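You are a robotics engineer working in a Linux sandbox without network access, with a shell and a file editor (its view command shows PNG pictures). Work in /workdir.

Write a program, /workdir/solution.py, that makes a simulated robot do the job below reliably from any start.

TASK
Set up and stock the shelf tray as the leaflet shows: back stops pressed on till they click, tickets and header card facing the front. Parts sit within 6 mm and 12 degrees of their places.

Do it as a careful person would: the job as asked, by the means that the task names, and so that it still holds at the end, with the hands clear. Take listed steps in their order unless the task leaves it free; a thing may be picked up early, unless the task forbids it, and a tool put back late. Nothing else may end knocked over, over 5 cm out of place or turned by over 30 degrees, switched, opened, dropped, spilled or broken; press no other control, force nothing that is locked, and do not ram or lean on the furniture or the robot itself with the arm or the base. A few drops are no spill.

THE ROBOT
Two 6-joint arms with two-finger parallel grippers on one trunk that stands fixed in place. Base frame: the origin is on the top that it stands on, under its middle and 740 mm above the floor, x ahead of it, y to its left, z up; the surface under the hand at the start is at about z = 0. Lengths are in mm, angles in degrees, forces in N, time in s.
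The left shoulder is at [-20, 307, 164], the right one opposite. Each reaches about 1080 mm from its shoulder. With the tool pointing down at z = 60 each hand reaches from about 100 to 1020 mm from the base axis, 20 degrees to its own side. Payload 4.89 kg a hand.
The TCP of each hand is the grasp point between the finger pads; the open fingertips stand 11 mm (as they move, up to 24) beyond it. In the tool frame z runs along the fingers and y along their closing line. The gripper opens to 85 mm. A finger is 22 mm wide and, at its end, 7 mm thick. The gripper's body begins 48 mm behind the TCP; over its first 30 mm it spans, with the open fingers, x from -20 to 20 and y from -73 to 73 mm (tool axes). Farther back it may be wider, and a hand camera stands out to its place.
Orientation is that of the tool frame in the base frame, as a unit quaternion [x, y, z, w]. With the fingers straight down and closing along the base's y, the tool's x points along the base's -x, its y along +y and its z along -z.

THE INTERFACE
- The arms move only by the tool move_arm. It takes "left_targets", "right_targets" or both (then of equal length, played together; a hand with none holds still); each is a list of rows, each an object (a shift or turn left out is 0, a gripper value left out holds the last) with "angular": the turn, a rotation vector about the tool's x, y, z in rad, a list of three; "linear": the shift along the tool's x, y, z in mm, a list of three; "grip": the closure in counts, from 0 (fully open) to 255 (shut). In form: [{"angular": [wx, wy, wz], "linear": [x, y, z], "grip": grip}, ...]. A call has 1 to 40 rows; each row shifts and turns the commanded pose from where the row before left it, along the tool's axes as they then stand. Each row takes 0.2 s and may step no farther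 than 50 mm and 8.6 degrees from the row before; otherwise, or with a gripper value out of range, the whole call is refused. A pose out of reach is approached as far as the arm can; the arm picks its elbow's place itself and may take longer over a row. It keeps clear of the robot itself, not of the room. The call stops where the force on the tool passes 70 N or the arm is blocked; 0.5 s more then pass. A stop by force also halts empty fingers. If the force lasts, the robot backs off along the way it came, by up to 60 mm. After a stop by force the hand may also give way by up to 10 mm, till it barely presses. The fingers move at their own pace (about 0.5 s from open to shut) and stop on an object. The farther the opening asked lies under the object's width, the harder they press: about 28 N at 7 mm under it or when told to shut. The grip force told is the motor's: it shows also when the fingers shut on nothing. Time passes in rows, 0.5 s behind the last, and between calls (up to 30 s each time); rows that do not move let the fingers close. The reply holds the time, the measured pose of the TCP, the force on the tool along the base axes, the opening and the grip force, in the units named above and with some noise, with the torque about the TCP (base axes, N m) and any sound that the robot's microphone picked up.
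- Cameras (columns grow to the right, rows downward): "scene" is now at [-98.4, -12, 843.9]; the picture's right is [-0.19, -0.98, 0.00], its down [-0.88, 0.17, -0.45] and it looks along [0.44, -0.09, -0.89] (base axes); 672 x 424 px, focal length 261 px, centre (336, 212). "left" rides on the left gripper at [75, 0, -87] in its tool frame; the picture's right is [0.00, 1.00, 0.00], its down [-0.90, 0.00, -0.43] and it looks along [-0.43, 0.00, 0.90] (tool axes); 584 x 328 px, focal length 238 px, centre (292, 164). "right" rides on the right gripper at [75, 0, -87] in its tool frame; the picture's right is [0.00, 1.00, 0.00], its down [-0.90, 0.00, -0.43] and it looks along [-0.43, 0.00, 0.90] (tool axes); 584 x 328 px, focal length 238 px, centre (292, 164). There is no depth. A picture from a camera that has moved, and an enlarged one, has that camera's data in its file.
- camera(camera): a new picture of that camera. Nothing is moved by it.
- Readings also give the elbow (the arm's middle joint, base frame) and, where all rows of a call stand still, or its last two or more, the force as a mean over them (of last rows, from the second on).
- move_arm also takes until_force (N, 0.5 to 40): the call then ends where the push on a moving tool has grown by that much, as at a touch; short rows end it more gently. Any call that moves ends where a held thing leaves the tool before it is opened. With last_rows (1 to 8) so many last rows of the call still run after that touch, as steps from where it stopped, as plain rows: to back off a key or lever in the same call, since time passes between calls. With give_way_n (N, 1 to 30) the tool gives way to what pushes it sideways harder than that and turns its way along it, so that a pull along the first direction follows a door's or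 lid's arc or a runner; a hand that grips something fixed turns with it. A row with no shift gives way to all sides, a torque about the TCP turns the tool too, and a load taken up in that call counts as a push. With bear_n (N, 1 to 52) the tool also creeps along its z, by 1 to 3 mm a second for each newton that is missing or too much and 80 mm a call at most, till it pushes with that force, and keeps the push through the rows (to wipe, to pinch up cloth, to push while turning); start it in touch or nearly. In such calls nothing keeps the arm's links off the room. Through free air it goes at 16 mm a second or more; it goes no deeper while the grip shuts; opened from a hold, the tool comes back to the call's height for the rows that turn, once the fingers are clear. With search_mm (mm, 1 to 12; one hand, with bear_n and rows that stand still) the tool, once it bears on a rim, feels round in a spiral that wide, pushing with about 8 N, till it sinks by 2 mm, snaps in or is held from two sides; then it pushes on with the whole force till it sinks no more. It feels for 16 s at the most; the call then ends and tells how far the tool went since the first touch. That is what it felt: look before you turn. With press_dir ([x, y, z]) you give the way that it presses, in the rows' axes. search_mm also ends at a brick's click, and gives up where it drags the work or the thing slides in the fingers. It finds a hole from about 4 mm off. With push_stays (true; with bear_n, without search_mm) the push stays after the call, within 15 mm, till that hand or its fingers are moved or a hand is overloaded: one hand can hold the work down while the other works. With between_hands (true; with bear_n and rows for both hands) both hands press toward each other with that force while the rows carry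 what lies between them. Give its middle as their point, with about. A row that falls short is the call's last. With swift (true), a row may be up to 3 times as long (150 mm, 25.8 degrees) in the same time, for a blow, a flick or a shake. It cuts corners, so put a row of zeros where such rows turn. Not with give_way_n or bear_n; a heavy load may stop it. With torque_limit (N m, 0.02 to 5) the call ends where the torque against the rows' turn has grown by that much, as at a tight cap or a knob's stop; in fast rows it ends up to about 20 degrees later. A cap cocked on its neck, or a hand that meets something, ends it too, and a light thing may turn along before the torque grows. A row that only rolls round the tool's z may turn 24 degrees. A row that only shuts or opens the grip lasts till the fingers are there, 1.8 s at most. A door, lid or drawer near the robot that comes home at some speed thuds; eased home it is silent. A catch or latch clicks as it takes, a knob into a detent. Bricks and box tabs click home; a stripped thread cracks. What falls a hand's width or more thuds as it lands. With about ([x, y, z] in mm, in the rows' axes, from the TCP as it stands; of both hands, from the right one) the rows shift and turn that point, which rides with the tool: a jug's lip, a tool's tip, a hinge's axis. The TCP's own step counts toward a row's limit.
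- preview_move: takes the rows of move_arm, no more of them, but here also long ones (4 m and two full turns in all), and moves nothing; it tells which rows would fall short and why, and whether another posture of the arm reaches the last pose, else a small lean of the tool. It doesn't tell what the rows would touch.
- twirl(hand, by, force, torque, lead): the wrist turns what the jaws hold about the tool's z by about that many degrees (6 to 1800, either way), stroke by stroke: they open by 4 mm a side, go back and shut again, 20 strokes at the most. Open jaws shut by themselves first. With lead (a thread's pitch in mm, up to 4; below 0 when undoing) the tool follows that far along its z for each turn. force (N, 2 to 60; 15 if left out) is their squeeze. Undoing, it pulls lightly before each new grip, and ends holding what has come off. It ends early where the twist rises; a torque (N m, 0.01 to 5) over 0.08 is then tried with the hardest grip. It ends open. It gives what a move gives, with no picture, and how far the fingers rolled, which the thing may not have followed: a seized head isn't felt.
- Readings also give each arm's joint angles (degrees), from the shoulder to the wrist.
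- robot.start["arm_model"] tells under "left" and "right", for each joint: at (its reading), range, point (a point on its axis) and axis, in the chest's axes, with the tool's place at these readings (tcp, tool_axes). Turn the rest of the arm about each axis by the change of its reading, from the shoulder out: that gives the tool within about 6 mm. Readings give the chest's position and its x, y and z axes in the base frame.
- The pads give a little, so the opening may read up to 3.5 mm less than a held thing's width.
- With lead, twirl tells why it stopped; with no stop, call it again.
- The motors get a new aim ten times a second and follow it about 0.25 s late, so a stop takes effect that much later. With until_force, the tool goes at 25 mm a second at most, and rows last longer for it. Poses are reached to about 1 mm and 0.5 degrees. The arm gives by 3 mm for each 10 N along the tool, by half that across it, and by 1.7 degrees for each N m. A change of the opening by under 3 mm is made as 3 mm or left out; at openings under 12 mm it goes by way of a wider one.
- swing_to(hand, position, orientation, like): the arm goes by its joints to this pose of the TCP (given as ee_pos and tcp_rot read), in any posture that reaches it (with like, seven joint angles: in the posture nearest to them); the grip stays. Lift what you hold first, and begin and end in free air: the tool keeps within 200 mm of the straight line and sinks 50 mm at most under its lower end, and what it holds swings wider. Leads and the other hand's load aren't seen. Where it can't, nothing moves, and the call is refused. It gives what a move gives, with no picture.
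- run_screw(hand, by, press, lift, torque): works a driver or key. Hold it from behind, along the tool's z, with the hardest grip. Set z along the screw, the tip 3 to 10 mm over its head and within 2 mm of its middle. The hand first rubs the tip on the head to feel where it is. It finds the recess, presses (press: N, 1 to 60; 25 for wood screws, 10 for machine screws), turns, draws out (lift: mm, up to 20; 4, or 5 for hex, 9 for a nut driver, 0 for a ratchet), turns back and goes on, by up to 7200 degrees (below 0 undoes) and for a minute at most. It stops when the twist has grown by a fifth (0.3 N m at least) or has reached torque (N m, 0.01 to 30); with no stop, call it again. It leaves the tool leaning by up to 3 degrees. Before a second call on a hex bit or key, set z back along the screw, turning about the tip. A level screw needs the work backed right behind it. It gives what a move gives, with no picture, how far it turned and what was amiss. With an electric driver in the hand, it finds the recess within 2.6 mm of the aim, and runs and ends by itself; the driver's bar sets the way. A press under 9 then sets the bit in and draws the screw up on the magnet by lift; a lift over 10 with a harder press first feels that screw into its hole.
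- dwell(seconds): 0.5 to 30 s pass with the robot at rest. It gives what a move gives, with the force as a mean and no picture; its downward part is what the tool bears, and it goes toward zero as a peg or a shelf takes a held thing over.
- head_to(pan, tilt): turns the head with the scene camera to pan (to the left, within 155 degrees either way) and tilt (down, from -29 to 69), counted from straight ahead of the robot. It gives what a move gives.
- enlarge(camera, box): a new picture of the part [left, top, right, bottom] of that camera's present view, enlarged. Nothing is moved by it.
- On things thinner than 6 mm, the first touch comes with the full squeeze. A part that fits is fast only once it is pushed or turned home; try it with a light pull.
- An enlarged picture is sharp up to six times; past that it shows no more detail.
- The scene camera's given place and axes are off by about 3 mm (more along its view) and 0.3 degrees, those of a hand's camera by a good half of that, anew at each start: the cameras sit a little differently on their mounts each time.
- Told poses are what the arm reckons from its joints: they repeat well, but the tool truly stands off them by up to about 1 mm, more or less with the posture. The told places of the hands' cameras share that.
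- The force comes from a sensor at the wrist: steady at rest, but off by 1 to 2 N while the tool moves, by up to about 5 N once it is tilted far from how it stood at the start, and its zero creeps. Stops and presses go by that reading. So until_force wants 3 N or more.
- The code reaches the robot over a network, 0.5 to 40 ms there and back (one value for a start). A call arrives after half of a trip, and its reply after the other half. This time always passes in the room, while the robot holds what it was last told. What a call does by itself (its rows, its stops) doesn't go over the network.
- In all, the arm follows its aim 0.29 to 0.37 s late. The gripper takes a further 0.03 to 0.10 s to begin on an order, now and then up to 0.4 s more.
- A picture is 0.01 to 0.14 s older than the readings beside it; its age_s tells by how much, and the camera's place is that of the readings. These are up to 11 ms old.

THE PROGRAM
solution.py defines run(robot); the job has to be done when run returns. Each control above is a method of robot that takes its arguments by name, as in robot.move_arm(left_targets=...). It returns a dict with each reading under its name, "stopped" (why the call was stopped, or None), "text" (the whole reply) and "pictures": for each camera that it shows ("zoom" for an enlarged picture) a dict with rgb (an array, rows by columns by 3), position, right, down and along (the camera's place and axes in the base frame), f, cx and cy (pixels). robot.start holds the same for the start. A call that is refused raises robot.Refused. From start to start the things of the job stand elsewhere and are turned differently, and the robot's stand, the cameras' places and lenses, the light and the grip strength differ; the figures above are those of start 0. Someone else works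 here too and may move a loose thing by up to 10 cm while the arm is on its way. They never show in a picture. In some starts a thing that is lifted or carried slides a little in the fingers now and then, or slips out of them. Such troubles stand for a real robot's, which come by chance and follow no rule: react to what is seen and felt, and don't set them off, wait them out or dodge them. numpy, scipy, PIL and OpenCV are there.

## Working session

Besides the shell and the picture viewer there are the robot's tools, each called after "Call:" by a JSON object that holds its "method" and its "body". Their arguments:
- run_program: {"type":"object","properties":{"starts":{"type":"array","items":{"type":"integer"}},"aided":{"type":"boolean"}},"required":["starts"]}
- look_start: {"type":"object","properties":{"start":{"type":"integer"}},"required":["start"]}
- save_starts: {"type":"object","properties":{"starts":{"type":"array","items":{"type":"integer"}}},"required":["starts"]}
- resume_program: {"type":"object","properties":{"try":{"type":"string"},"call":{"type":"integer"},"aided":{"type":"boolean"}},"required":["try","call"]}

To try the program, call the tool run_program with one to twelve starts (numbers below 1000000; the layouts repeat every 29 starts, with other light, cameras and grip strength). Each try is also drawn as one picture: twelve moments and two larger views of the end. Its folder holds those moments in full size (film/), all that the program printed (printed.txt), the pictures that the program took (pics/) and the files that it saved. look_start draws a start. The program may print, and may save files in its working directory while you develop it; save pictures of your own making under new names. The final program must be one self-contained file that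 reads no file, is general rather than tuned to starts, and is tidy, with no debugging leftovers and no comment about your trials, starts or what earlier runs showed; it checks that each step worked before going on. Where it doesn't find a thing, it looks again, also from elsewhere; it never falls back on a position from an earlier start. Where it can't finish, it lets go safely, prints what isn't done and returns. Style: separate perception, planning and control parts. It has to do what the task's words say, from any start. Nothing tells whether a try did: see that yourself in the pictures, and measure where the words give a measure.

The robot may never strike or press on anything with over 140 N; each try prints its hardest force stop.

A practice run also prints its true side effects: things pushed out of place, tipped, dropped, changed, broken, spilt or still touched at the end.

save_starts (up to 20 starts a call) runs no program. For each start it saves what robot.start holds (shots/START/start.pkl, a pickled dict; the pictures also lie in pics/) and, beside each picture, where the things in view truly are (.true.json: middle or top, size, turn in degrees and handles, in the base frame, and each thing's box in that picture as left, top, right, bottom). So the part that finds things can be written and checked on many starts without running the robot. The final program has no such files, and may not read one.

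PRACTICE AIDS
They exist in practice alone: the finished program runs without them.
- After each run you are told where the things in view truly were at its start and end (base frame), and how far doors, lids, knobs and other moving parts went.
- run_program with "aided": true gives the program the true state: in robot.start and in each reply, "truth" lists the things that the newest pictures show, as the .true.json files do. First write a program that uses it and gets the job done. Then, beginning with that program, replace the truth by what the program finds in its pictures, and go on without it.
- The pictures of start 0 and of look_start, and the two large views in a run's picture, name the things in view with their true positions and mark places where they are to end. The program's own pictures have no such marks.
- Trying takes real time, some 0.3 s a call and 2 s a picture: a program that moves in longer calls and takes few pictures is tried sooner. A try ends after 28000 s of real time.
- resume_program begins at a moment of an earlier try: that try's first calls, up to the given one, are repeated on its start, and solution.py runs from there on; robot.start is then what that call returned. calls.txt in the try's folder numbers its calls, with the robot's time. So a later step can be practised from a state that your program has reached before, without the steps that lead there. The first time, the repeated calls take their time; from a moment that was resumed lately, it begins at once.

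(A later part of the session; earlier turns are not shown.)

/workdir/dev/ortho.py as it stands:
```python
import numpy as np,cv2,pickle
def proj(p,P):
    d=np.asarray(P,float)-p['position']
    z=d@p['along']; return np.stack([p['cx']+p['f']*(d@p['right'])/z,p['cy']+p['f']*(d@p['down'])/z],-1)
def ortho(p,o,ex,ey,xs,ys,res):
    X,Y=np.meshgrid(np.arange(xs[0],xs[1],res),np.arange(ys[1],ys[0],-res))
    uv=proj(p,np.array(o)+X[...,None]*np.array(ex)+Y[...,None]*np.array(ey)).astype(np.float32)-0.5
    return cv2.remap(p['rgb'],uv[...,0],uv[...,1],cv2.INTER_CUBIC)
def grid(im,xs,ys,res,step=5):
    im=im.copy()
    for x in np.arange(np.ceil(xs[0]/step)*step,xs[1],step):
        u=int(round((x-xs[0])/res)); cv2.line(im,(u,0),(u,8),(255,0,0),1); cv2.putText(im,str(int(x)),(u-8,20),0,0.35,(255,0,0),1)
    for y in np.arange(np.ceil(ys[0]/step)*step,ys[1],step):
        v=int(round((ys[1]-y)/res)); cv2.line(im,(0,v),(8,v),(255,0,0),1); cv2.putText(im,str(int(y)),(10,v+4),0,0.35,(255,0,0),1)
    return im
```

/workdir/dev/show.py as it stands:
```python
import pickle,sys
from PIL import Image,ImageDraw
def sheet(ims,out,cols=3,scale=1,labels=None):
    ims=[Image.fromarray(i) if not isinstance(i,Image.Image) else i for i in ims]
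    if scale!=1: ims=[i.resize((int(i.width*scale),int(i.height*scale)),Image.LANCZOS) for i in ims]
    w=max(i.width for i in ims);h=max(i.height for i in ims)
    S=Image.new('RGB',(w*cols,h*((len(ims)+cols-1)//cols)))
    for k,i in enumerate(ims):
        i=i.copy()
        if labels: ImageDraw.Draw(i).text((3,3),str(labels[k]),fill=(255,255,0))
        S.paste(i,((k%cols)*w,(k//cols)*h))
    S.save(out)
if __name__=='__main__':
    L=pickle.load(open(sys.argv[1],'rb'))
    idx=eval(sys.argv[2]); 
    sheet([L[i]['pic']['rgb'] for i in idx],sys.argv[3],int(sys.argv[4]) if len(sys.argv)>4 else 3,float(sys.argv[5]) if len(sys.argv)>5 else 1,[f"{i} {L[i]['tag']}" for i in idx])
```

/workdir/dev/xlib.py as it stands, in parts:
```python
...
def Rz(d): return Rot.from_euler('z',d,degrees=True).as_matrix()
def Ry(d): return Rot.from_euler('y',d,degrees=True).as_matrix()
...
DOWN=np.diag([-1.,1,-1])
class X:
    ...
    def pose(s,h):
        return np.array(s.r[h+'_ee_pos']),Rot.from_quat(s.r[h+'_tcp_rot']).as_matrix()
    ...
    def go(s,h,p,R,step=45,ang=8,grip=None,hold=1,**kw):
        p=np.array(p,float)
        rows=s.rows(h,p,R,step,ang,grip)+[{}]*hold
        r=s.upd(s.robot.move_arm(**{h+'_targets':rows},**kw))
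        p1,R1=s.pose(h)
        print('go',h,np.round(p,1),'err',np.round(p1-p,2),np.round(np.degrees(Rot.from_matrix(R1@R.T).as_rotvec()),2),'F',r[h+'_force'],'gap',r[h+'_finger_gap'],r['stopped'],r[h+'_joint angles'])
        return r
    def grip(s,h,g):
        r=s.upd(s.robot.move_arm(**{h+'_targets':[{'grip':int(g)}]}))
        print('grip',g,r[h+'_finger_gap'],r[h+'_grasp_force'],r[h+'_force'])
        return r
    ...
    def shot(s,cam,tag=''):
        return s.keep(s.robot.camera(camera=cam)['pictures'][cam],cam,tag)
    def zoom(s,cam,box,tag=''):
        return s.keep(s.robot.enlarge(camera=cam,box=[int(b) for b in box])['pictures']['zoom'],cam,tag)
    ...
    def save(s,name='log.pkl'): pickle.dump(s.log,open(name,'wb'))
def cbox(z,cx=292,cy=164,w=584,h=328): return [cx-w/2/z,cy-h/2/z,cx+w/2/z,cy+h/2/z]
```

View /tmp/a.png

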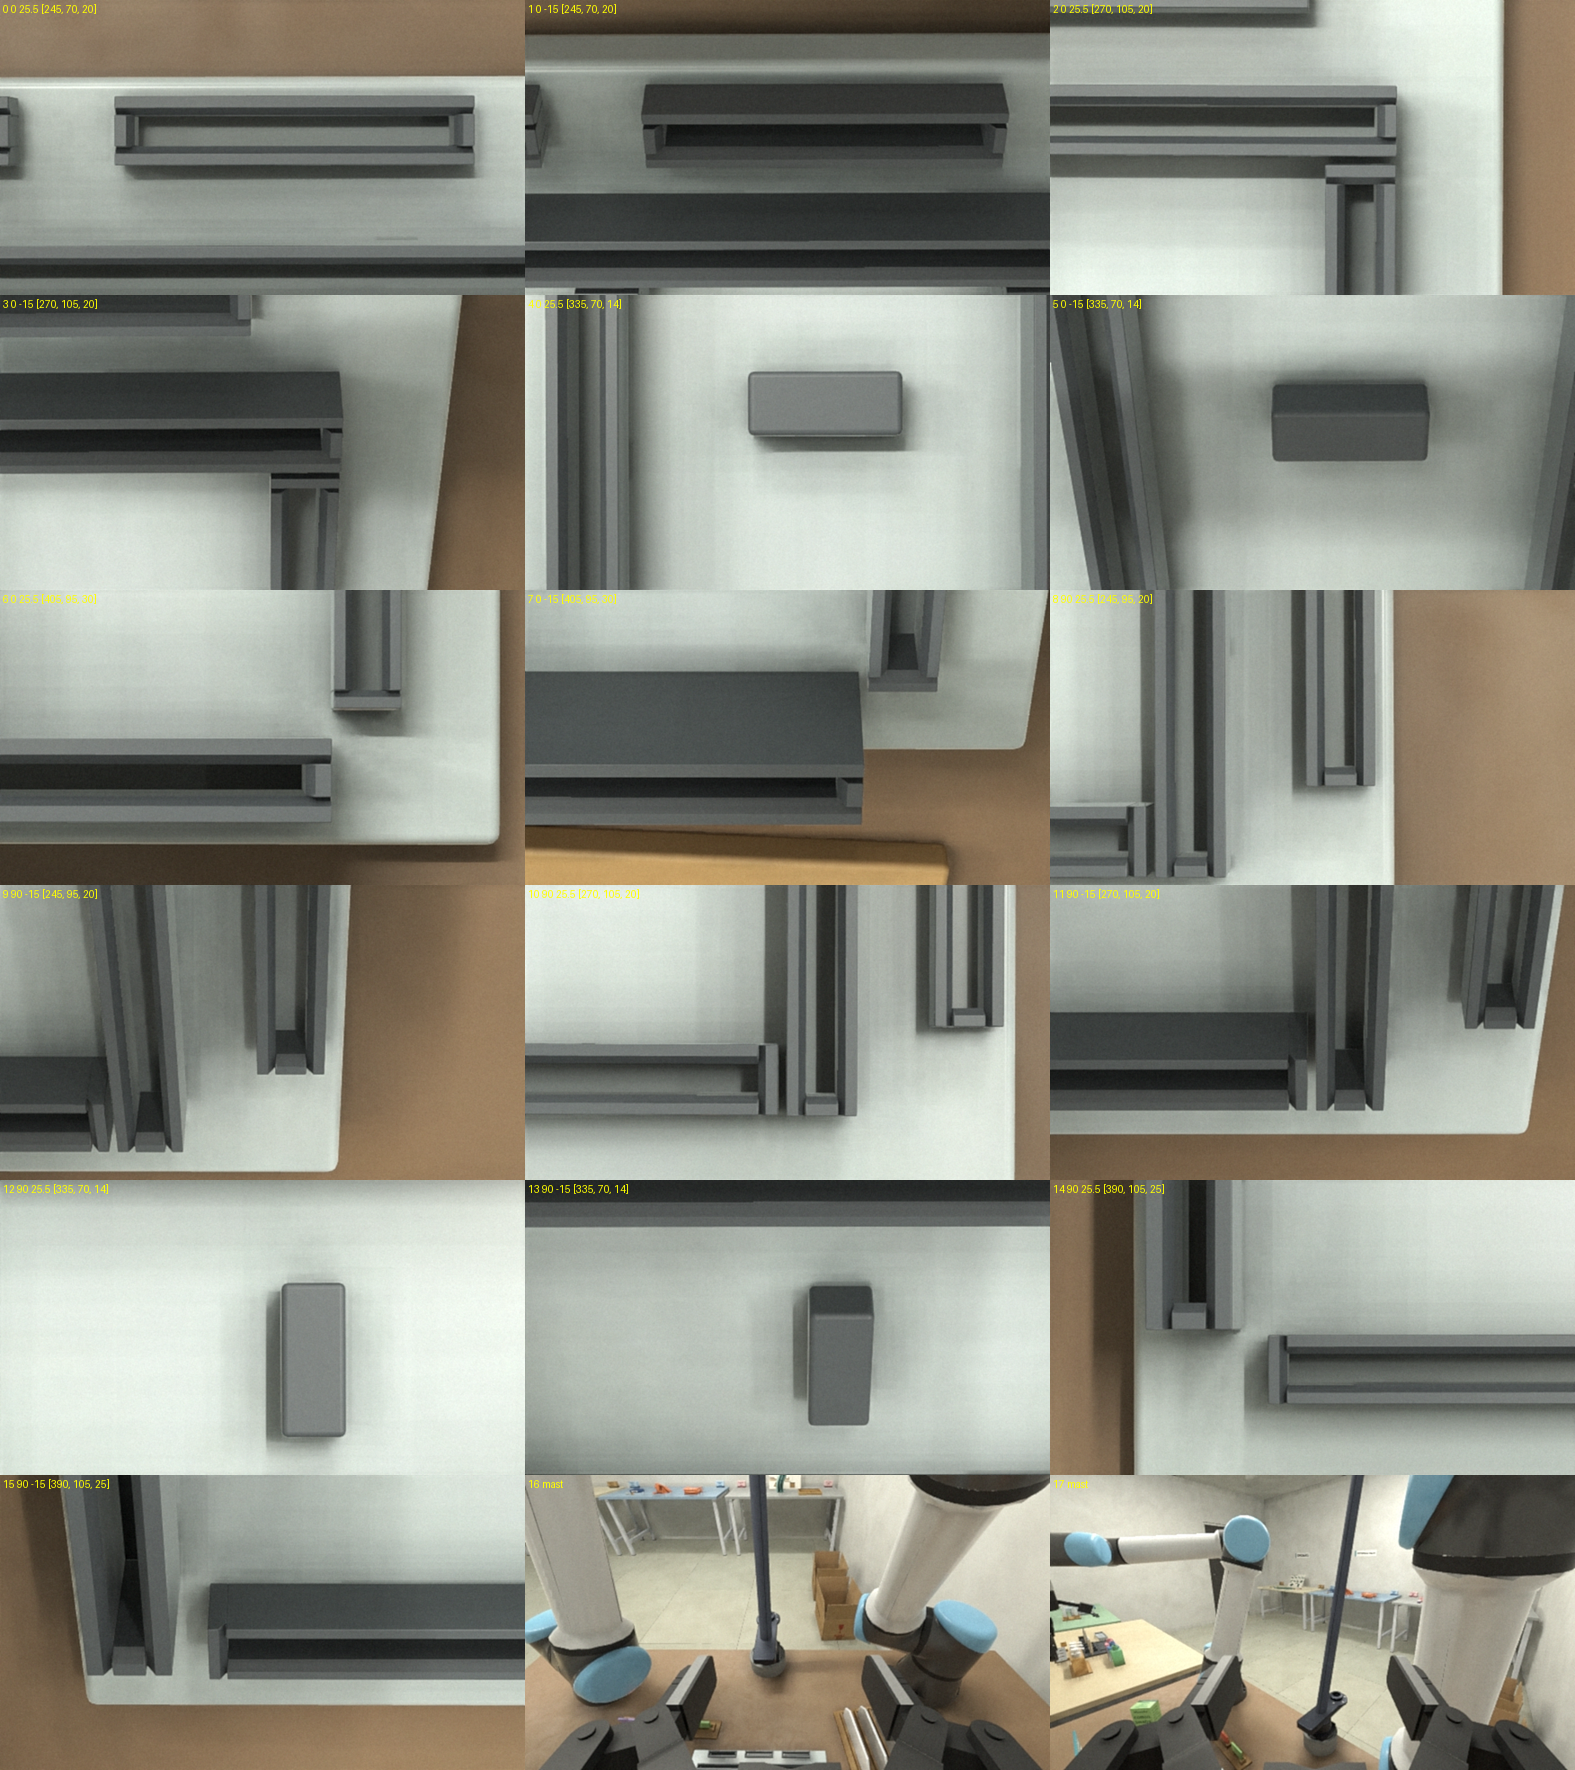

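```bash
cd /workdir/dev; python3 - <<'E'
from ortho import *
from PIL import Image
L=pickle.load(open('../runs/007_start22/log.pkl','rb'))
def tri(obs):
    A=np.zeros((3,3));b=np.zeros(3);rays=[]
    for i,(u,v) in obs:
        p=L[i]['pic']; u=(u-(i%3)*525)/0.9; v=(v-(i//3)*295)/0.9
        d=p['along']+p['right']*(u-p['cx'])/p['f']+p['down']*(v-p['cy'])/p['f'];d/=np.linalg.norm(d)
        M=np.eye(3)-np.outer(d,d);A+=M;b+=M@p['position'];rays.append((p['position'],M))
    X=np.linalg.solve(A,b);return np.round(X,1),[round(np.linalg.norm(M@(X-c)),2) for c,M in rays]
print('ticket slot near right top',tri([(0,(474,96)),(1,(1008,114))]))
print('ticket slot near left top',tri([(0,(115,97)),(1,(642,115))]))
print('ticket slot far right top',tri([(0,(474,164)),(1,(1003,165))]))
print('fence slot near right top',tri([(2,(1397,86)),(3,(343,418))]))
print('fence slot far right top',tri([(2,(1396,155)),(3,(341,472))]))
print('div end top',tri([(2,(1395,165)),(3,(340,474))]))
print('div far end top',tri([(6,(400,710)),(7,(937,691))]), tri([(6,(333,710)),(7,(868,691))]))
print('peg',tri([(4,(902,434)),(5,(1427,460))]),tri([(4,(749,435)),(5,(1274,461))]),tri([(4,(902,372)),(5,(1429,414))]))
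print('header',tri([(6,(331,821)),(7,(861,823))]),tri([(6,(331,739)),(7,(863,764))]))
print('plate corner',tri([(6,(499,843)),(7,(1024,748))]))
print('mast',[tri([(16,a),(17,b)]) for a,b in [((768,1665),(1322,1742)),((768,1618),(1337,1697))]])
for i in (16,17): print(L[i]['pic']['position'],L[i]['pic']['along'])
E
python3 - <<'E'
import pickle
from PIL import Image
L=pickle.load(open('/workdir/runs/007_start22/log.pkl','rb'))
S=Image.new('RGB',(1500,984))
S.paste(Image.fromarray(L[16]['pic']['rgb']).crop((170,0,420,328)).resize((750,984),Image.LANCZOS),(0,0))
S.paste(Image.fromarray(L[17]['pic']['rgb']).crop((170,0,420,328)).resize((750,984),Image.LANCZOS),(750,0))
S.save('/tmp/a.png')
E
```

```text
ticket slot near right top (array([237.9, 103. ,  20.1]), [np.float64(0.18), np.float64(0.18)])
ticket slot near left top (array([237.9,  46.8,  20. ]), [np.float64(0.15), np.float64(0.15)])
ticket slot far right top (array([248.5, 103.2,  19.7]), [np.float64(0.0), np.float64(0.0)])
fence slot near right top (array([261.2, 117.4,  24. ]), [np.float64(0.25), np.float64(0.25)])
fence slot far right top (array([271.8, 117.4,  24.2]), [np.float64(0.15), np.float64(0.15)])
div end top (array([273.4, 117.4,  22.9]), [np.float64(0.12), np.float64(0.12)])
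div far end top (array([400.8, 117.2,  23.6]), [np.float64(0.07), np.float64(0.07)]) (array([400.8, 106.3,  23.6]), [np.float64(0.03), np.float64(0.03)])
peg (array([334. ,  86.6,  19.5]), [np.float64(0.11), np.float64(0.11)]) (array([334. ,  63.2,  19.5]), [np.float64(0.14), np.float64(0.14)]) (array([324.5,  86.5,  20. ]), [np.float64(0.22), np.float64(0.22)])
header (array([418. , 105.4,  35.9]), [np.float64(0.02), np.float64(0.02)]) (array([405.5, 105.3,  35.8]), [np.float64(0.07), np.float64(0.07)])
plate corner (array([423.3, 135.4,  11.2]), [np.float64(0.01), np.float64(0.01)])
mast [(array([ -9.5,  -0.4, -10. ]), [np.float64(3.9), np.float64(3.9)]), (array([-84.2,   0.8, 107.4]), [np.float64(2.33), np.float64(2.33)])]
[397.   60.3 494.9] [-0.7629 -0.0036 -0.6465]
[406.5 314.1 509.4] [-0.74   -0.6174 -0.267 ]
```

View /tmp/a.png

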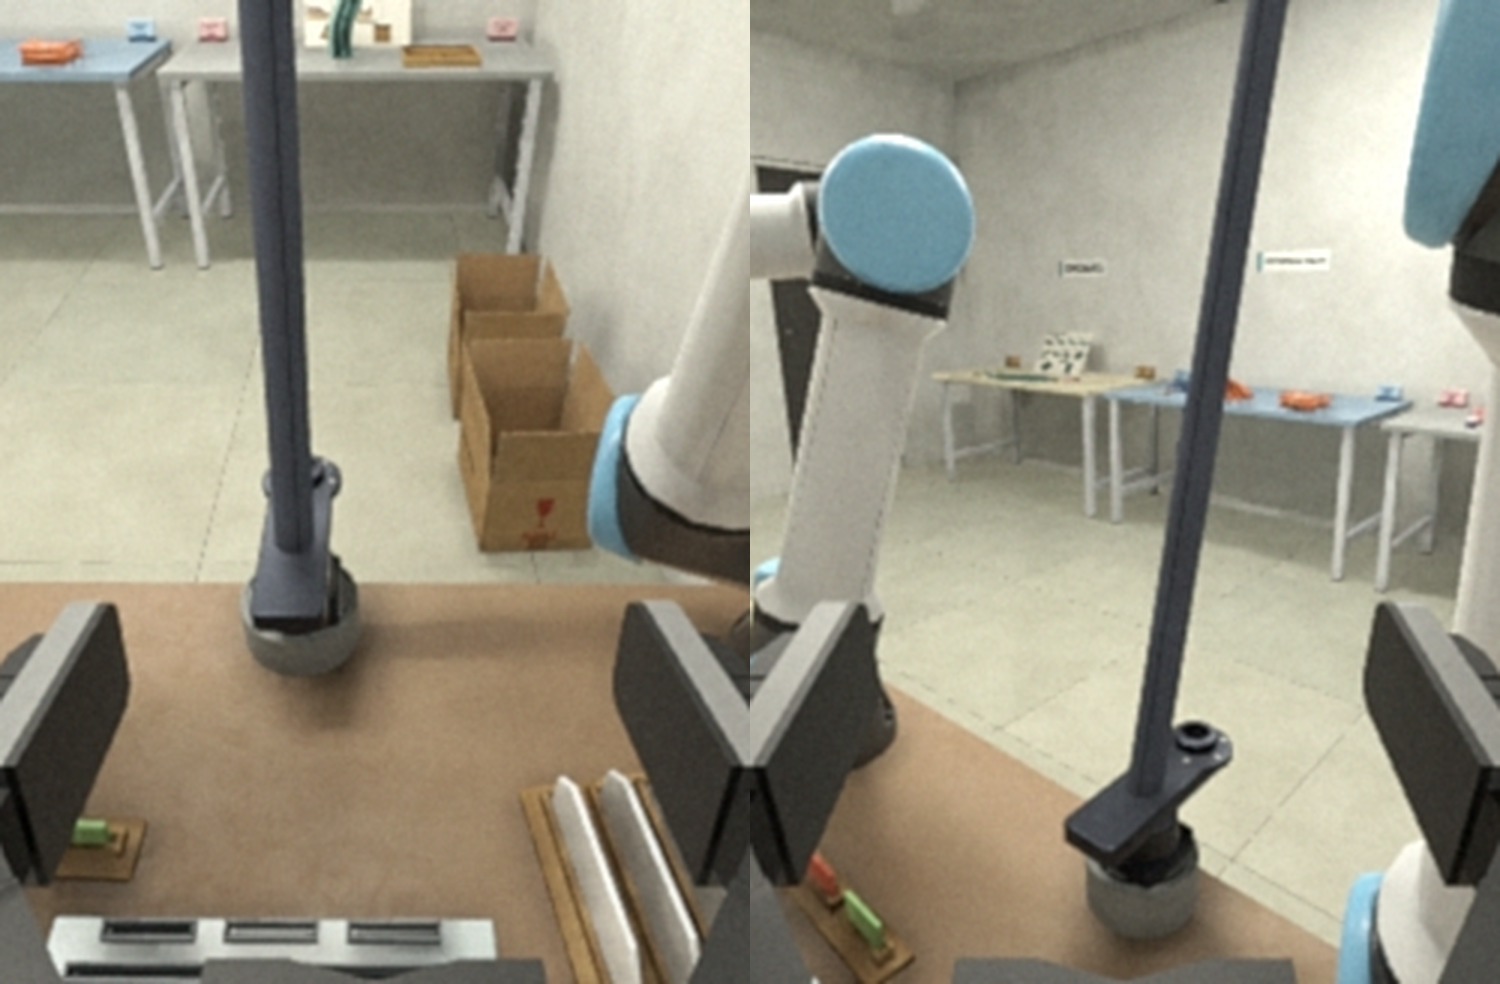

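```bash
cd /workdir/dev; cat > e4.py <<'E'
def run(robot):
    x=X(robot)
    x.go('right',[450,-350,330],DOWN)
    x.go('left',[450,250,330],DOWN)
    x.go('right',[450,-300,330],Rz(-90)@DOWN@Ry(0))
    x.go('right',[450,-250,300],Rz(-90)@DOWN@Ry(40))
    x.go('right',[450,-250,300],Rz(-90)@DOWN)
    x.go('right',[450,-250,300],DOWN)
    x.go('right',[450,-250,300],Rz(90)@DOWN)
    x.go('right',[450,-150,250],Rz(90)@DOWN@Ry(-55))
    def z(tag):
        p=x.shot('right',tag) if tag=='a' else x.log[0]['pic']
        q,R=x.pose('left'); d=q+np.array([0,0,75])-p['position']
        u=p['cx']+p['f']*(d@p['right'])/(d@p['along']);v=p['cy']+p['f']*(d@p['down'])/(d@p['along'])
        x.zoom('right',cbox(2.5,u,v),tag)
    x.go('left',[450,250,300],DOWN)
    z('a')
    x.go('left',[450,250,300],Rz(90)@DOWN)
    for g in (0,60,110,170,243):
        x.grip('left',g); z(str(g))
    x.go('left',[450,250,300],DOWN)
    x.go('left',[450,250,300],Rz(-90)@DOWN); z('cam')
    r=robot.preview_move(left_targets=[{'linear':[0,0,100]},{'linear':[0,0,100],'angular':[0,0,3]},{'linear':[900,0,0]}])
    print(r)
    r=robot.swing_to(hand='left',position=[400,200,300],orientation=[0,1,0,0])
    print(r['text'])
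    try:
        r=robot.swing_to(hand='left',position=[1400,200,300],orientation=[0,1,0,0])
    except robot.Refused as e: print('refused',e)
    x.save()
E
cat xlib.py e4.py > ../solution.py
```

```text
(no output)
```

Call:
{"method": "run_program", "body": {"starts": [22], "aided": true}}

```text
start 22: the program crashed; ended at 20 s after 11 calls; force stops 0; side effects: none; picture: runs/008_start22/film.png
truly, at the start (base frame, mm): shelf tray plate middle [328.0, 0.0, 18.0], turned -90.0 degrees; lane divider middle [219.0, 194.0, 36.0], turned 8.0 degrees; lane divider middle [215.0, 228.0, 36.0], turned 8.0 degrees; lane divider middle [210.0, 262.0, 36.0], turned 8.0 degrees; lane divider middle [205.0, 295.0, 36.0], turned 8.0 degrees; front fence middle [472.0, -1.0, 26.0], turned -93.0 degrees; header card middle [452.0, -274.0, 73.0], turned -91.0 degrees; mini liner carton middle [323.0, -209.0, 44.0], turned 52.0 degrees; cotton swab carton middle [306.0, -459.0, 44.0], turned -46.0 degrees; green price ticket middle [188.0, -135.0, 24.0], turned -92.0 degrees; fabric plaster carton middle [556.0, -229.0, 44.0], turned 152.0 degrees; red price ticket middle [186.0, -210.0, 24.0], turned -92.0 degrees; back stop middle [332.0, 303.0, 36.0], turned -63.0 degrees; back stop middle [388.0, 415.0, 8.0], turned 28.0 degrees; back stop middle [555.0, 369.0, 8.0], turned -117.0 degrees; shelf tray leaflet middle [627.0, 79.0, 133.0], turned -88.0 degrees
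truly, at the end (base frame, mm): shelf tray plate middle [328.0, 0.0, 18.0], turned -90.0 degrees; lane divider middle [219.0, 194.0, 36.0], turned 8.0 degrees; lane divider middle [215.0, 228.0, 36.0], turned 8.0 degrees; lane divider middle [210.0, 262.0, 36.0], turned 8.0 degrees; lane divider middle [205.0, 295.0, 36.0], turned 8.0 degrees; front fence middle [472.0, -1.0, 26.0], turned -93.0 degrees; header card middle [452.0, -274.0, 73.0], turned -91.0 degrees; mini liner carton middle [323.0, -209.0, 44.0], turned 52.0 degrees; cotton swab carton middle [306.0, -459.0, 44.0], turned -46.0 degrees; green price ticket middle [188.0, -135.0, 24.0], turned -92.0 degrees; fabric plaster carton middle [556.0, -229.0, 44.0], turned 152.0 degrees; red price ticket middle [186.0, -210.0, 24.0], turned -92.0 degrees; back stop middle [332.0, 303.0, 36.0], turned -63.0 degrees; back stop middle [388.0, 415.0, 8.0], turned 28.0 degrees; back stop middle [555.0, 369.0, 8.0], turned -117.0 degrees; card holder middle [452.0, -274.0, 20.0], turned -91.0 degrees
go right [ 450. -350.  330.] err [-0.5  0.2 -0.2] [ 0.   -0.11  0.11] F [-0.1, -0.1, -0.4] gap 85.2 None [-9.6, -16.4, 0.0, 106.4, 90.2, 90.0, -9.6]
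go left [450. 250. 330.] err [-0.2  0.5  0. ] [-0.11 -0.11  0.  ] F [-0.1, -0.2, 0.1] gap 85.2 None [5.1, -12.1, 0.0, 103.2, 91.2, 89.9, 5.1]
go right [ 450. -300.  330.] err [ 0.2 -0.5 -0.2] [-0.08  0.24 -0.08] F [-0.4, -0.8, -0.8] gap 85.2 None [-2.1, -14.4, 0.0, 104.9, 90.3, 90.1, 88.0]
go right [ 450. -250.  300.] err [ 0.  -0.1  0.5] [0.13 0.02 0.18] F [-0.2, 0.1, -0.4] gap 85.2 None [-18.0, -16.0, 0.0, 115.0, 84.3, 52.3, 66.7]
go right [ 450. -250.  300.] err [ 0.2  0.6 -0.7] [-0.    0.16 -0.16] F [-0.5, -0.5, -0.6] gap 85.2 None [5.3, -11.5, 0.0, 107.2, 95.5, 90.0, 95.4]
go right [ 450. -250.  300.] err [-0.4 -0.3  1.1] [ 0.11 -0.11  0.  ] F [-0.9, 0.2, -0.3] gap 85.2 None [5.1, -11.9, 0.0, 107.3, 95.6, 89.9, 5.1]
go right [ 450. -250.  300.] err [-0.3 -0.3 -0.2] [-0.24 -0.08 -0.16] F [-0.6, -0.8, 0.2] gap 85.2 None [5.3, -11.8, 0.0, 107.4, 95.7, 90.2, -84.6]
go right [ 450. -150.  250.] err [ 0.1  0.2 -0.1] [ 0.16 -0.15  0.11] F [1.0, 0.5, -1.9] gap 85.2 None [-9.4, -10.4, 0.0, 126.3, 102.7, 35.9, -106.3]
go left [450. 250. 300.] err [-0.3  0.4  0.2] [0. 0. 0.] F [-0.5, -0.1, 0.4] gap 85.2 None [5.2, -11.7, 0.0, 107.3, 95.5, 90.0, 5.2]
Traceback (most recent call last):
  File "solution.py", line 65, in run
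    z('a')
    ~^^^^^
  File "solution.py", line 63, in z
    x.zoom('right',cbox(2.5,u,v),tag)
    ~~~~~~^^^^^^^^^^^^^^^^^^^^^^^^^^^
  File "solution.py", line 42, in zoom
    return s.keep(s.robot.enlarge(camera=cam,box=[int(b) for b in box])['pictures']['zoom'],cam,tag)
                  ~~~~~~~~~~~~~~~^^^^^^^^^^^^^^^^^^^^^^^^^^^^^^^^^^^^^^
Refused: 336 is not a number from 0 to 328
```

```bash
cd /workdir; D=$(ls -d runs/* | tail -1); cut -c1-900 $D/printed.txt | head -24;  python3 dev/show.py $D/log.pkl 'range(0,8)' /tmp/a.png 3 1
```

```text
go right [ 450. -350.  330.] err [-0.5  0.2 -0.2] [ 0.   -0.11  0.11] F [-0.1, -0.1, -0.4] gap 85.2 None [-9.6, -16.4, 0.0, 106.4, 90.2, 90.0, -9.6]
go left [450. 250. 330.] err [-0.2  0.5  0. ] [-0.11 -0.11  0.  ] F [-0.1, -0.2, 0.1] gap 85.2 None [5.1, -12.1, 0.0, 103.2, 91.2, 89.9, 5.1]
go right [ 450. -300.  330.] err [ 0.2 -0.5 -0.2] [-0.08  0.24 -0.08] F [-0.4, -0.8, -0.8] gap 85.2 None [-2.1, -14.4, 0.0, 104.9, 90.3, 90.1, 88.0]
go right [ 450. -250.  300.] err [ 0.  -0.1  0.5] [0.13 0.02 0.18] F [-0.2, 0.1, -0.4] gap 85.2 None [-18.0, -16.0, 0.0, 115.0, 84.3, 52.3, 66.7]
go right [ 450. -250.  300.] err [ 0.2  0.6 -0.7] [-0.    0.16 -0.16] F [-0.5, -0.5, -0.6] gap 85.2 None [5.3, -11.5, 0.0, 107.2, 95.5, 90.0, 95.4]
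go right [ 450. -250.  300.] err [-0.4 -0.3  1.1] [ 0.11 -0.11  0.  ] F [-0.9, 0.2, -0.3] gap 85.2 None [5.1, -11.9, 0.0, 107.3, 95.6, 89.9, 5.1]
go right [ 450. -250.  300.] err [-0.3 -0.3 -0.2] [-0.24 -0.08 -0.16] F [-0.6, -0.8, 0.2] gap 85.2 None [5.3, -11.8, 0.0, 107.4, 95.7, 90.2, -84.6]
go right [ 450. -150.  250.] err [ 0.1  0.2 -0.1] [ 0.16 -0.15  0.11] F [1.0, 0.5, -1.9] gap 85.2 None [-9.4, -10.4, 0.0, 126.3, 102.7, 35.9, -106.3]
go left [450. 250. 300.] err [-0.3  0.4  0.2] [0. 0. 0.] F [-0.5, -0.1, 0.4] gap 85.2 None [5.2, -11.7, 0.0, 107.3, 95.5, 90.0, 5.2]
Traceback (most recent call last):
  File "solution.py", line 65, in run
    z('a')
    ~^^^^^
  File "solution.py", line 63, in z
    x.zoom('right',cbox(2.5,u,v),tag)
    ~~~~~~^^^^^^^^^^^^^^^^^^^^^^^^^^^
  File "solution.py", line 42, in zoom
    return s.keep(s.robot.enlarge(camera=cam,box=[int(b) for b in box])['pictures']['zoom'],cam,tag)
                  ~~~~~~~~~~~~~~~^^^^^^^^^^^^^^^^^^^^^^^^^^^^^^^^^^^^^^
  File "/workdir/dev/show.py", line 14, in <module>
    L=pickle.load(open(sys.argv[1],'rb'))
                  ~~~~^^^^^^^^^^^^^^^^^^
FileNotFoundError: [Errno 2] No such file or directory: 'runs/008_start22/log.pkl'
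```

View /tmp/a.png

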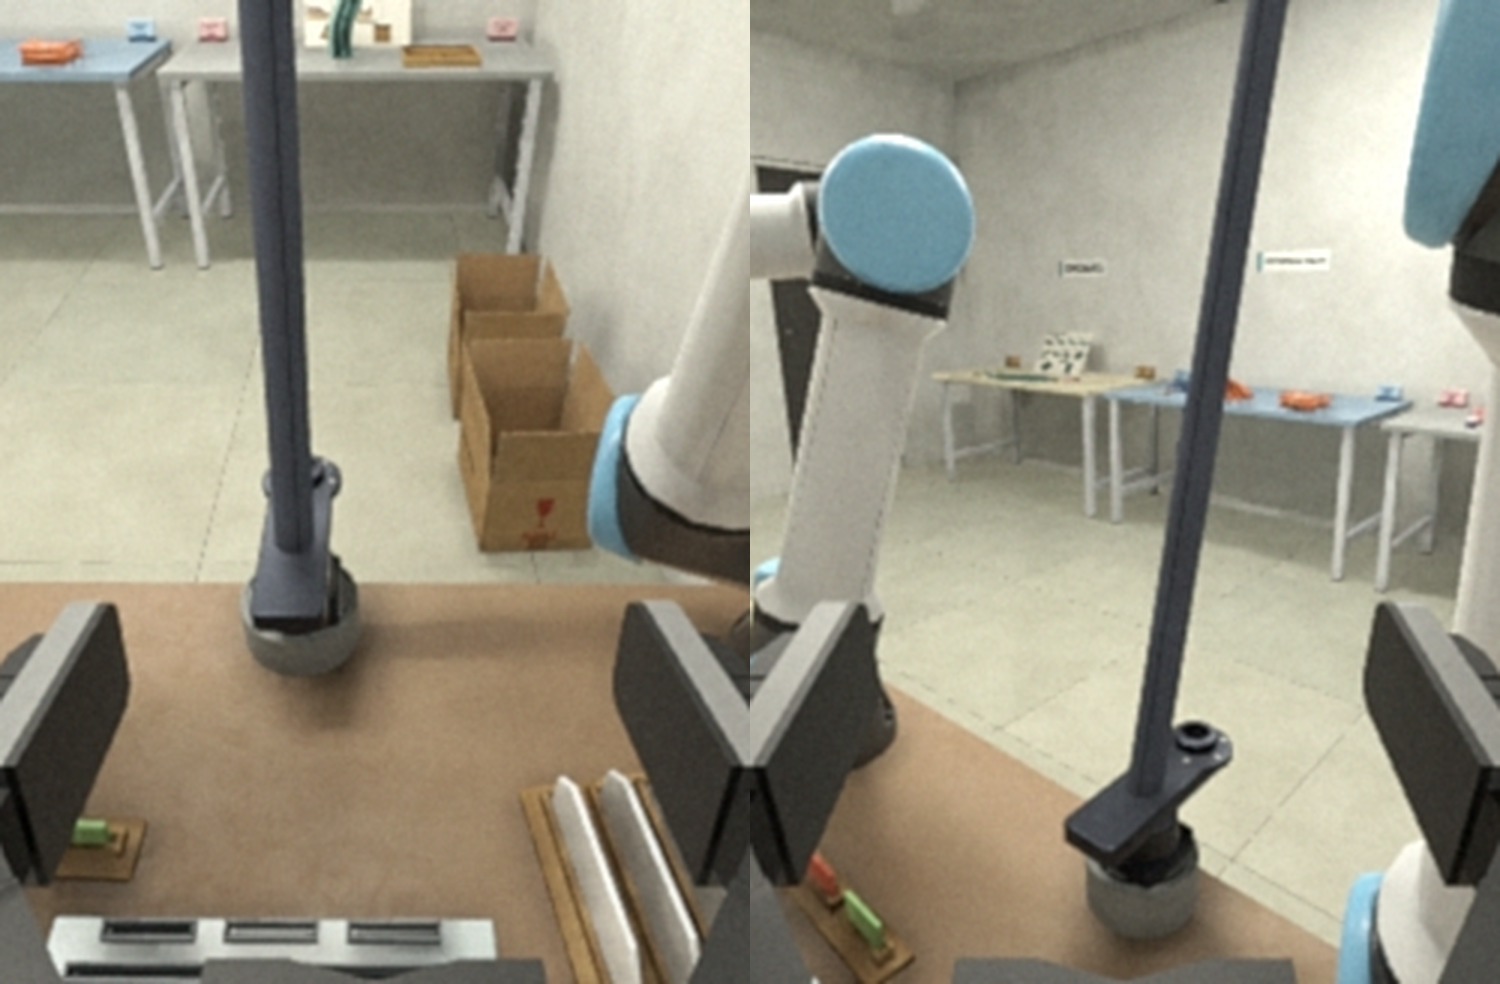

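```bash
cd /workdir/dev; python3 - <<'E'
s=open('e4.py').read()
a=s.index("    x.go('right',[450,-300,330],Rz(-90)");b=s.index("    x.go('right',[450,-250,300],DOWN)")
s=s[:a]+s[b:]
s=s.replace("[450,-150,250],Rz(90)@DOWN@Ry(-55)","[450,-100,330],Rz(90)@DOWN@Ry(-64.5)").replace('[450,250,300]','[450,250,200]').replace('cbox(2.5,u,v)','cbox(2.2,u,min(v,250))')
open('e4.py','w').write(s)
E
cat xlib.py e4.py > ../solution.py
```

```text
(no output)
```

Call:
{"method": "run_program", "body": {"starts": [22]}}

```text
start 22: the program ran to its end; ended at 30 s after 25 calls; force stops 0; side effects: none; picture: runs/009_start22/film.png
truly, at the start (base frame, mm): shelf tray plate middle [328.0, 0.0, 18.0], turned -90.0 degrees; lane divider middle [219.0, 194.0, 36.0], turned 8.0 degrees; lane divider middle [215.0, 228.0, 36.0], turned 8.0 degrees; lane divider middle [210.0, 262.0, 36.0], turned 8.0 degrees; lane divider middle [205.0, 295.0, 36.0], turned 8.0 degrees; front fence middle [472.0, -1.0, 26.0], turned -93.0 degrees; header card middle [452.0, -274.0, 73.0], turned -91.0 degrees; mini liner carton middle [323.0, -209.0, 44.0], turned 52.0 degrees; cotton swab carton middle [306.0, -459.0, 44.0], turned -46.0 degrees; green price ticket middle [188.0, -135.0, 24.0], turned -92.0 degrees; fabric plaster carton middle [556.0, -229.0, 44.0], turned 152.0 degrees; red price ticket middle [186.0, -210.0, 24.0], turned -92.0 degrees; back stop middle [332.0, 303.0, 36.0], turned -63.0 degrees; back stop middle [388.0, 415.0, 8.0], turned 28.0 degrees; back stop middle [555.0, 369.0, 8.0], turned -117.0 degrees; shelf tray leaflet middle [627.0, 79.0, 133.0], turned -88.0 degrees
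truly, at the end (base frame, mm): shelf tray plate middle [328.0, 0.0, 18.0], turned -90.0 degrees; lane divider middle [219.0, 194.0, 36.0], turned 8.0 degrees; lane divider middle [215.0, 228.0, 36.0], turned 8.0 degrees; lane divider middle [210.0, 262.0, 36.0], turned 8.0 degrees; lane divider middle [205.0, 295.0, 36.0], turned 8.0 degrees; front fence middle [472.0, -1.0, 26.0], turned -93.0 degrees; header card middle [452.0, -274.0, 73.0], turned -91.0 degrees; mini liner carton middle [323.0, -209.0, 44.0], turned 52.0 degrees; purple price ticket middle [183.0, -285.0, 24.0], turned -92.0 degrees; cotton swab carton middle [306.0, -459.0, 44.0], turned -46.0 degrees; green price ticket middle [188.0, -135.0, 24.0], turned -92.0 degrees; fabric plaster carton middle [556.0, -229.0, 44.0], turned 152.0 degrees; red price ticket middle [186.0, -210.0, 24.0], turned -92.0 degrees; back stop middle [332.0, 303.0, 36.0], turned -63.0 degrees; back stop middle [388.0, 415.0, 8.0], turned 28.0 degrees; back stop middle [555.0, 369.0, 8.0], turned -117.0 degrees
[-9.6, -16.4, 0.0, 106.4, 90.1, 90.0, -9.6]
go left [450. 250. 330.] err [-0.1  0.1 -0.4] [-0.11 -0.11  0.  ] F [-0.2, -0.3, -0.1] gap 85.2 None [5.2, -12.0, 0.0, 103.2, 91.2, 89.9, 5.2]
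go right [ 450. -250.  300.] err [ 0.3  0.  -0.2] [-0.11 -0.11  0.11] F [-1.0, -1.1, -0.1] gap 85.2 None [5.2, -11.7, 0.0, 107.4, 95.7, 90.1, 5.1]
go right [ 450. -250.  300.] err [ 0.  -0.5  0.5] [ 0.    0.   -0.16] F [-1.4, -0.7, -0.6] gap 85.2 None [5.1, -11.7, 0.0, 107.2, 95.5, 90.0, -84.7]
go right [ 450. -100.  330.] err [ 1.  -0.6 -0.2] [ 0.03  0.24 -0.23] F [0.7, -0.4, -1.9] gap 85.2 None [-4.9, -12.0, 0.0, 121.2, 99.4, 25.9, -100.7]
go left [450. 250. 200.] err [-0.3  0.   0.3] [0. 0. 0.] F [0.0, -0.1, 0.4] gap 85.2 None [5.2, -8.3, 0.0, 119.6, 111.2, 90.0, 5.2]
go left [450. 250. 200.] err [-0.1  0.   0.2] [0.   0.16 0.  ] F [-0.6, 0.0, 0.1] gap 85.2 None [5.2, -8.3, 0.0, 119.6, 111.2, 90.0, 95.2]
grip 0 85.2 0.1 [-0.4, 0.0, 0.3]
grip 60 65.2 0.1 [-0.4, 0.2, -0.1]
grip 110 48.5 0.1 [-0.4, 0.3, 0.0]
grip 170 28.5 0.0 [-0.5, 0.2, -0.2]
grip 243 4.8 0.2 [-0.2, -0.1, 0.1]
go left [450. 250. 200.] err [-0.1  0.   0.8] [0.   0.   0.11] F [0.1, 0.2, 0.2] gap 4.8 None [5.2, -8.4, 0.0, 119.6, 111.2, 90.0, 5.3]
go left [450. 250. 200.] err [ 0.2  0.1 -1.3] [-0.24 -0.08  0.16] F [0.2, 0.4, 0.3] gap 4.8 None [5.1, -8.3, 0.0, 119.8, 111.6, 89.8, -84.8]
{'stopped': None, 'text': 'left hand would fall short: row 2, 3 (row 2: joint 6 at its end (1 is at the shoulder); short by 47.0 mm and 81.0 degrees; no clear posture reaches the last pose from here)', 'left hand would fall short': 'row 2, 3 (row 2: joint 6 at its end (1 is at the shoulder); short by 47.0 mm and 81.0 degrees; no clear posture reaches the last pose from here)', 'pictures': {}}
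t: 29.5
left_ee_pos: [399.7, 200.3, 299.9]
left_tcp_rot: [-0.001, 1.0, -0.002, 0.0]
left_force: [0.1, 0.2, -0.3]
left_torque: [-0.01, 0.05, 0.0]
left_finger_gap: 4.8
left_grasp_force: 0.0
left_joint angles: [13.4, -15.0, 0.0, 109.8, 94.9, 89.8, 13.5]
left_elbow: [-48.0, 439.0, 575.0]
right_ee_pos: [451.0, -100.6, 329.7]
right_tcp_rot: [-0.595, 0.6, 0.378, 0.378]
right_force: [0.8, -0.2, -2.1]
right_torque: [0.33, 0.07, 0.1]
right_finger_gap: 85.2
right_grasp_force: 0.1
right_joint angles: [-4.9, -12.0, 0.0, 121.2, 99.4, 25.8, -100.7]
right_elbow: [-27.1, -404.9, 580.0]
chest position: [0.0, -0.0, 163.8]
chest axes: [[1.0, 0.0, 0.0], [0.0, 1.0, 0.0], [0.0, 0.0, 1.0]]
head pan, tilt: [-4.8, 61.0]
refused it found no way there; nothing moved
```

```bash
cd /workdir; D=$(ls -d runs/* | tail -1); cut -c1-900 $D/printed.txt | tail -n +12 | head -12;  python3 dev/show.py $D/log.pkl 'range(0,8)' /tmp/a.png 3 1
```

```text
grip 243 4.8 0.2 [-0.2, -0.1, 0.1]
go left [450. 250. 200.] err [-0.1  0.   0.8] [0.   0.   0.11] F [0.1, 0.2, 0.2] gap 4.8 None [5.2, -8.4, 0.0, 119.6, 111.2, 90.0, 5.3]
go left [450. 250. 200.] err [ 0.2  0.1 -1.3] [-0.24 -0.08  0.16] F [0.2, 0.4, 0.3] gap 4.8 None [5.1, -8.3, 0.0, 119.8, 111.6, 89.8, -84.8]
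{'stopped': None, 'text': 'left hand would fall short: row 2, 3 (row 2: joint 6 at its end (1 is at the shoulder); short by 47.0 mm and 81.0 degrees; no clear posture reaches the last pose from here)', 'left hand would fall short': 'row 2, 3 (row 2: joint 6 at its end (1 is at the shoulder); short by 47.0 mm and 81.0 degrees; no clear posture reaches the last pose from here)', 'pictures': {}}
t: 29.5
left_ee_pos: [399.7, 200.3, 299.9]
left_tcp_rot: [-0.001, 1.0, -0.002, 0.0]
left_force: [0.1, 0.2, -0.3]
left_torque: [-0.01, 0.05, 0.0]
left_finger_gap: 4.8
left_grasp_force: 0.0
left_joint angles: [13.4, -15.0, 0.0, 109.8, 94.9, 89.8, 13.5]
```

View /tmp/a.png

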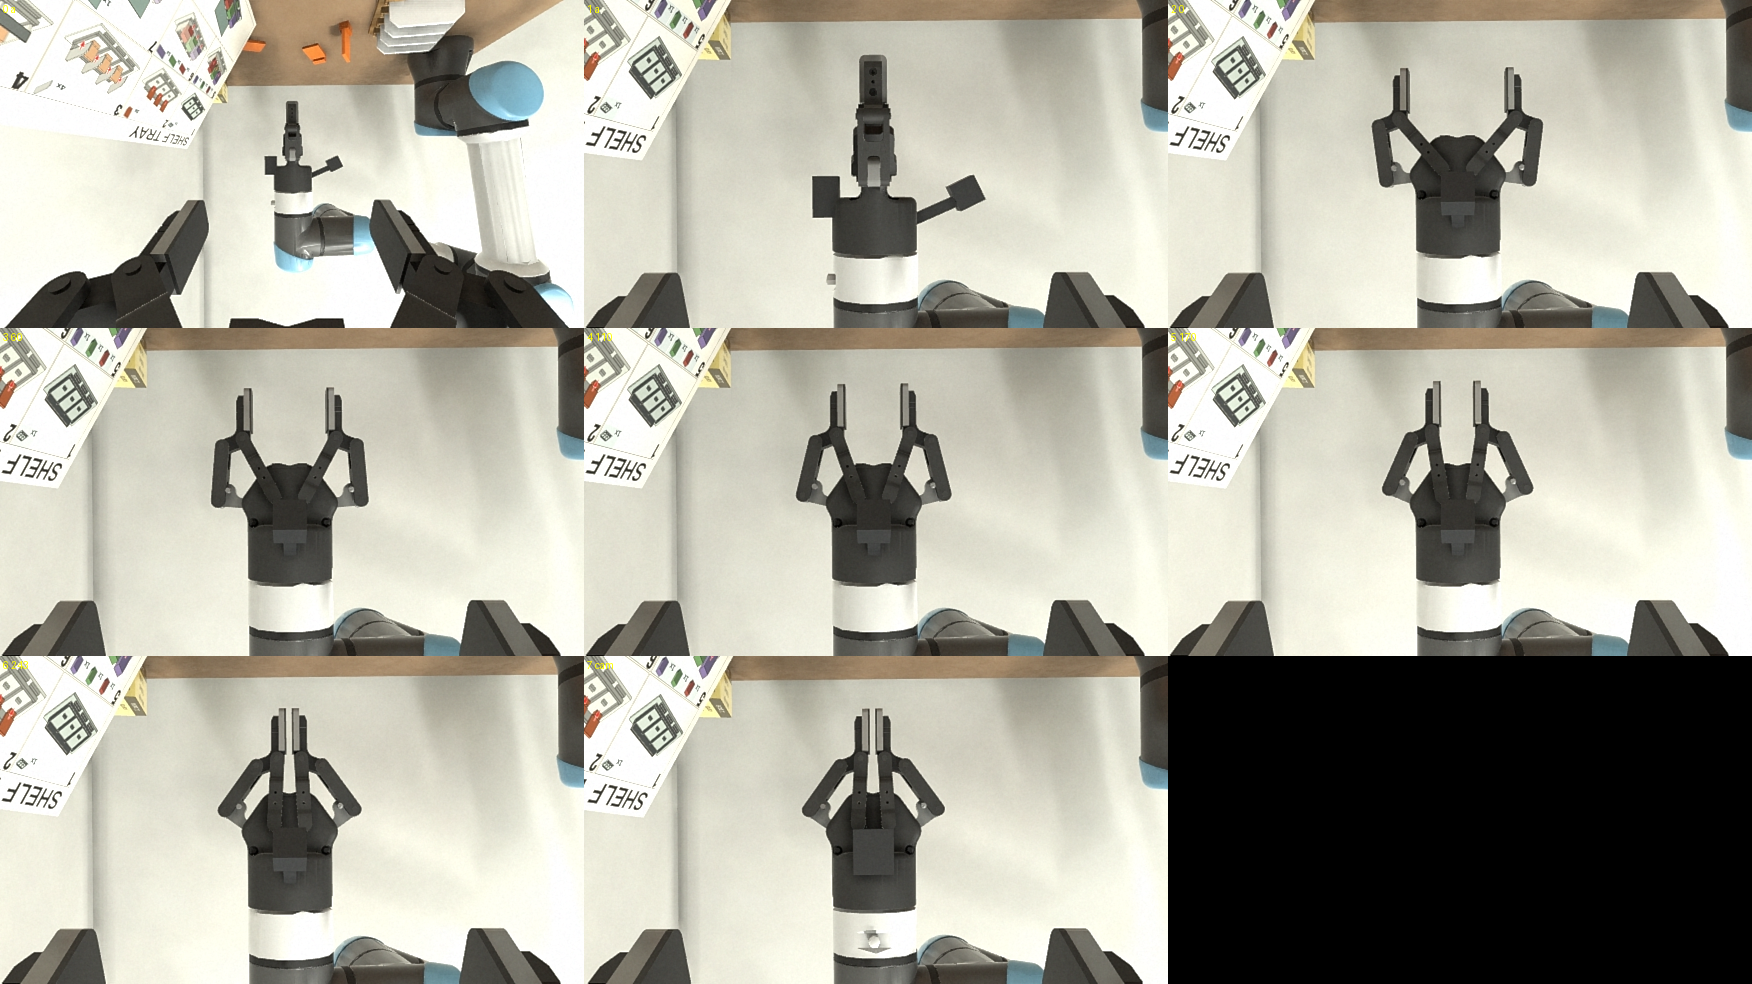

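```bash
cd /workdir/dev; python3 - <<'E'
from ortho import *
from show import sheet
from PIL import Image
L=pickle.load(open('../runs/009_start22/log.pkl','rb'))
ims=[]
for i in (1,2,4,6):
    xs=(-100,110);ys=(-190,35)
    ims.append(grid(ortho(L[i]['pic'],[450,250,200],[-1,0,0],[0,0,-1],xs,ys,0.3),xs,ys,0.3,10))
sheet(ims,'/tmp/a.png',2)
L=pickle.load(open('../runs/007_start22/log.pkl','rb'))
def tri(a,b):
    A=np.zeros((3,3));B=np.zeros(3)
    for i,(u,v) in ((16,a),(17,(b[0]-750,b[1]))):
        p=L[i]['pic']; u=u/3+170; v=v/3
        d=p['along']+p['right']*(u-p['cx'])/p['f']+p['down']*(v-p['cy'])/p['f'];d/=np.linalg.norm(d)
        M=np.eye(3)-np.outer(d,d);A+=M;B+=M@p['position']
    return np.round(np.linalg.solve(A,B))
print(tri((253,612),(1068,822)),tri((322,612),(1106,850)),tri((293,548),(1150,793)),tri((300,672),(1118,930)))
p=L[17]['pic']
for u,v in [(1150,793),(1178,600),(1208,400),(1238,200),(1268,0),(1142,935),(1086,880),(1197,870)]:
    u=(u-750)/3+170;v/=3
    d=p['along']+p['right']*(u-p['cx'])/p['f']+p['down']*(v-p['cy'])/p['f']
    print(np.round(p['position']+d*(-p['position'][1]/d[1])),np.round(p['position']+d*(-p['position'][2]/d[2])))
E
```

```text
[ 66. -21. 104.] [ 76.  28. 115.] [-14.  -0.  91.] [ 32.   2. -15.]
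[-15.   0.  94.] [-110.  -71.    0.]
[-51.   0. 262.] [-536. -333.    0.]
[-87.   0. 426.] [-2621. -1612.     0.]
[-122.    0.  581.] [4142. 2536.    0.]
[-154.   -0.  728.] [1712. 1045.   -0.]
[ -6.   0. -53.] [33. 29.  0.]
[68.  0. 63.] [ 20. -45.   0.]
[-96.   0. -46.] [-54.  26.   0.]
```

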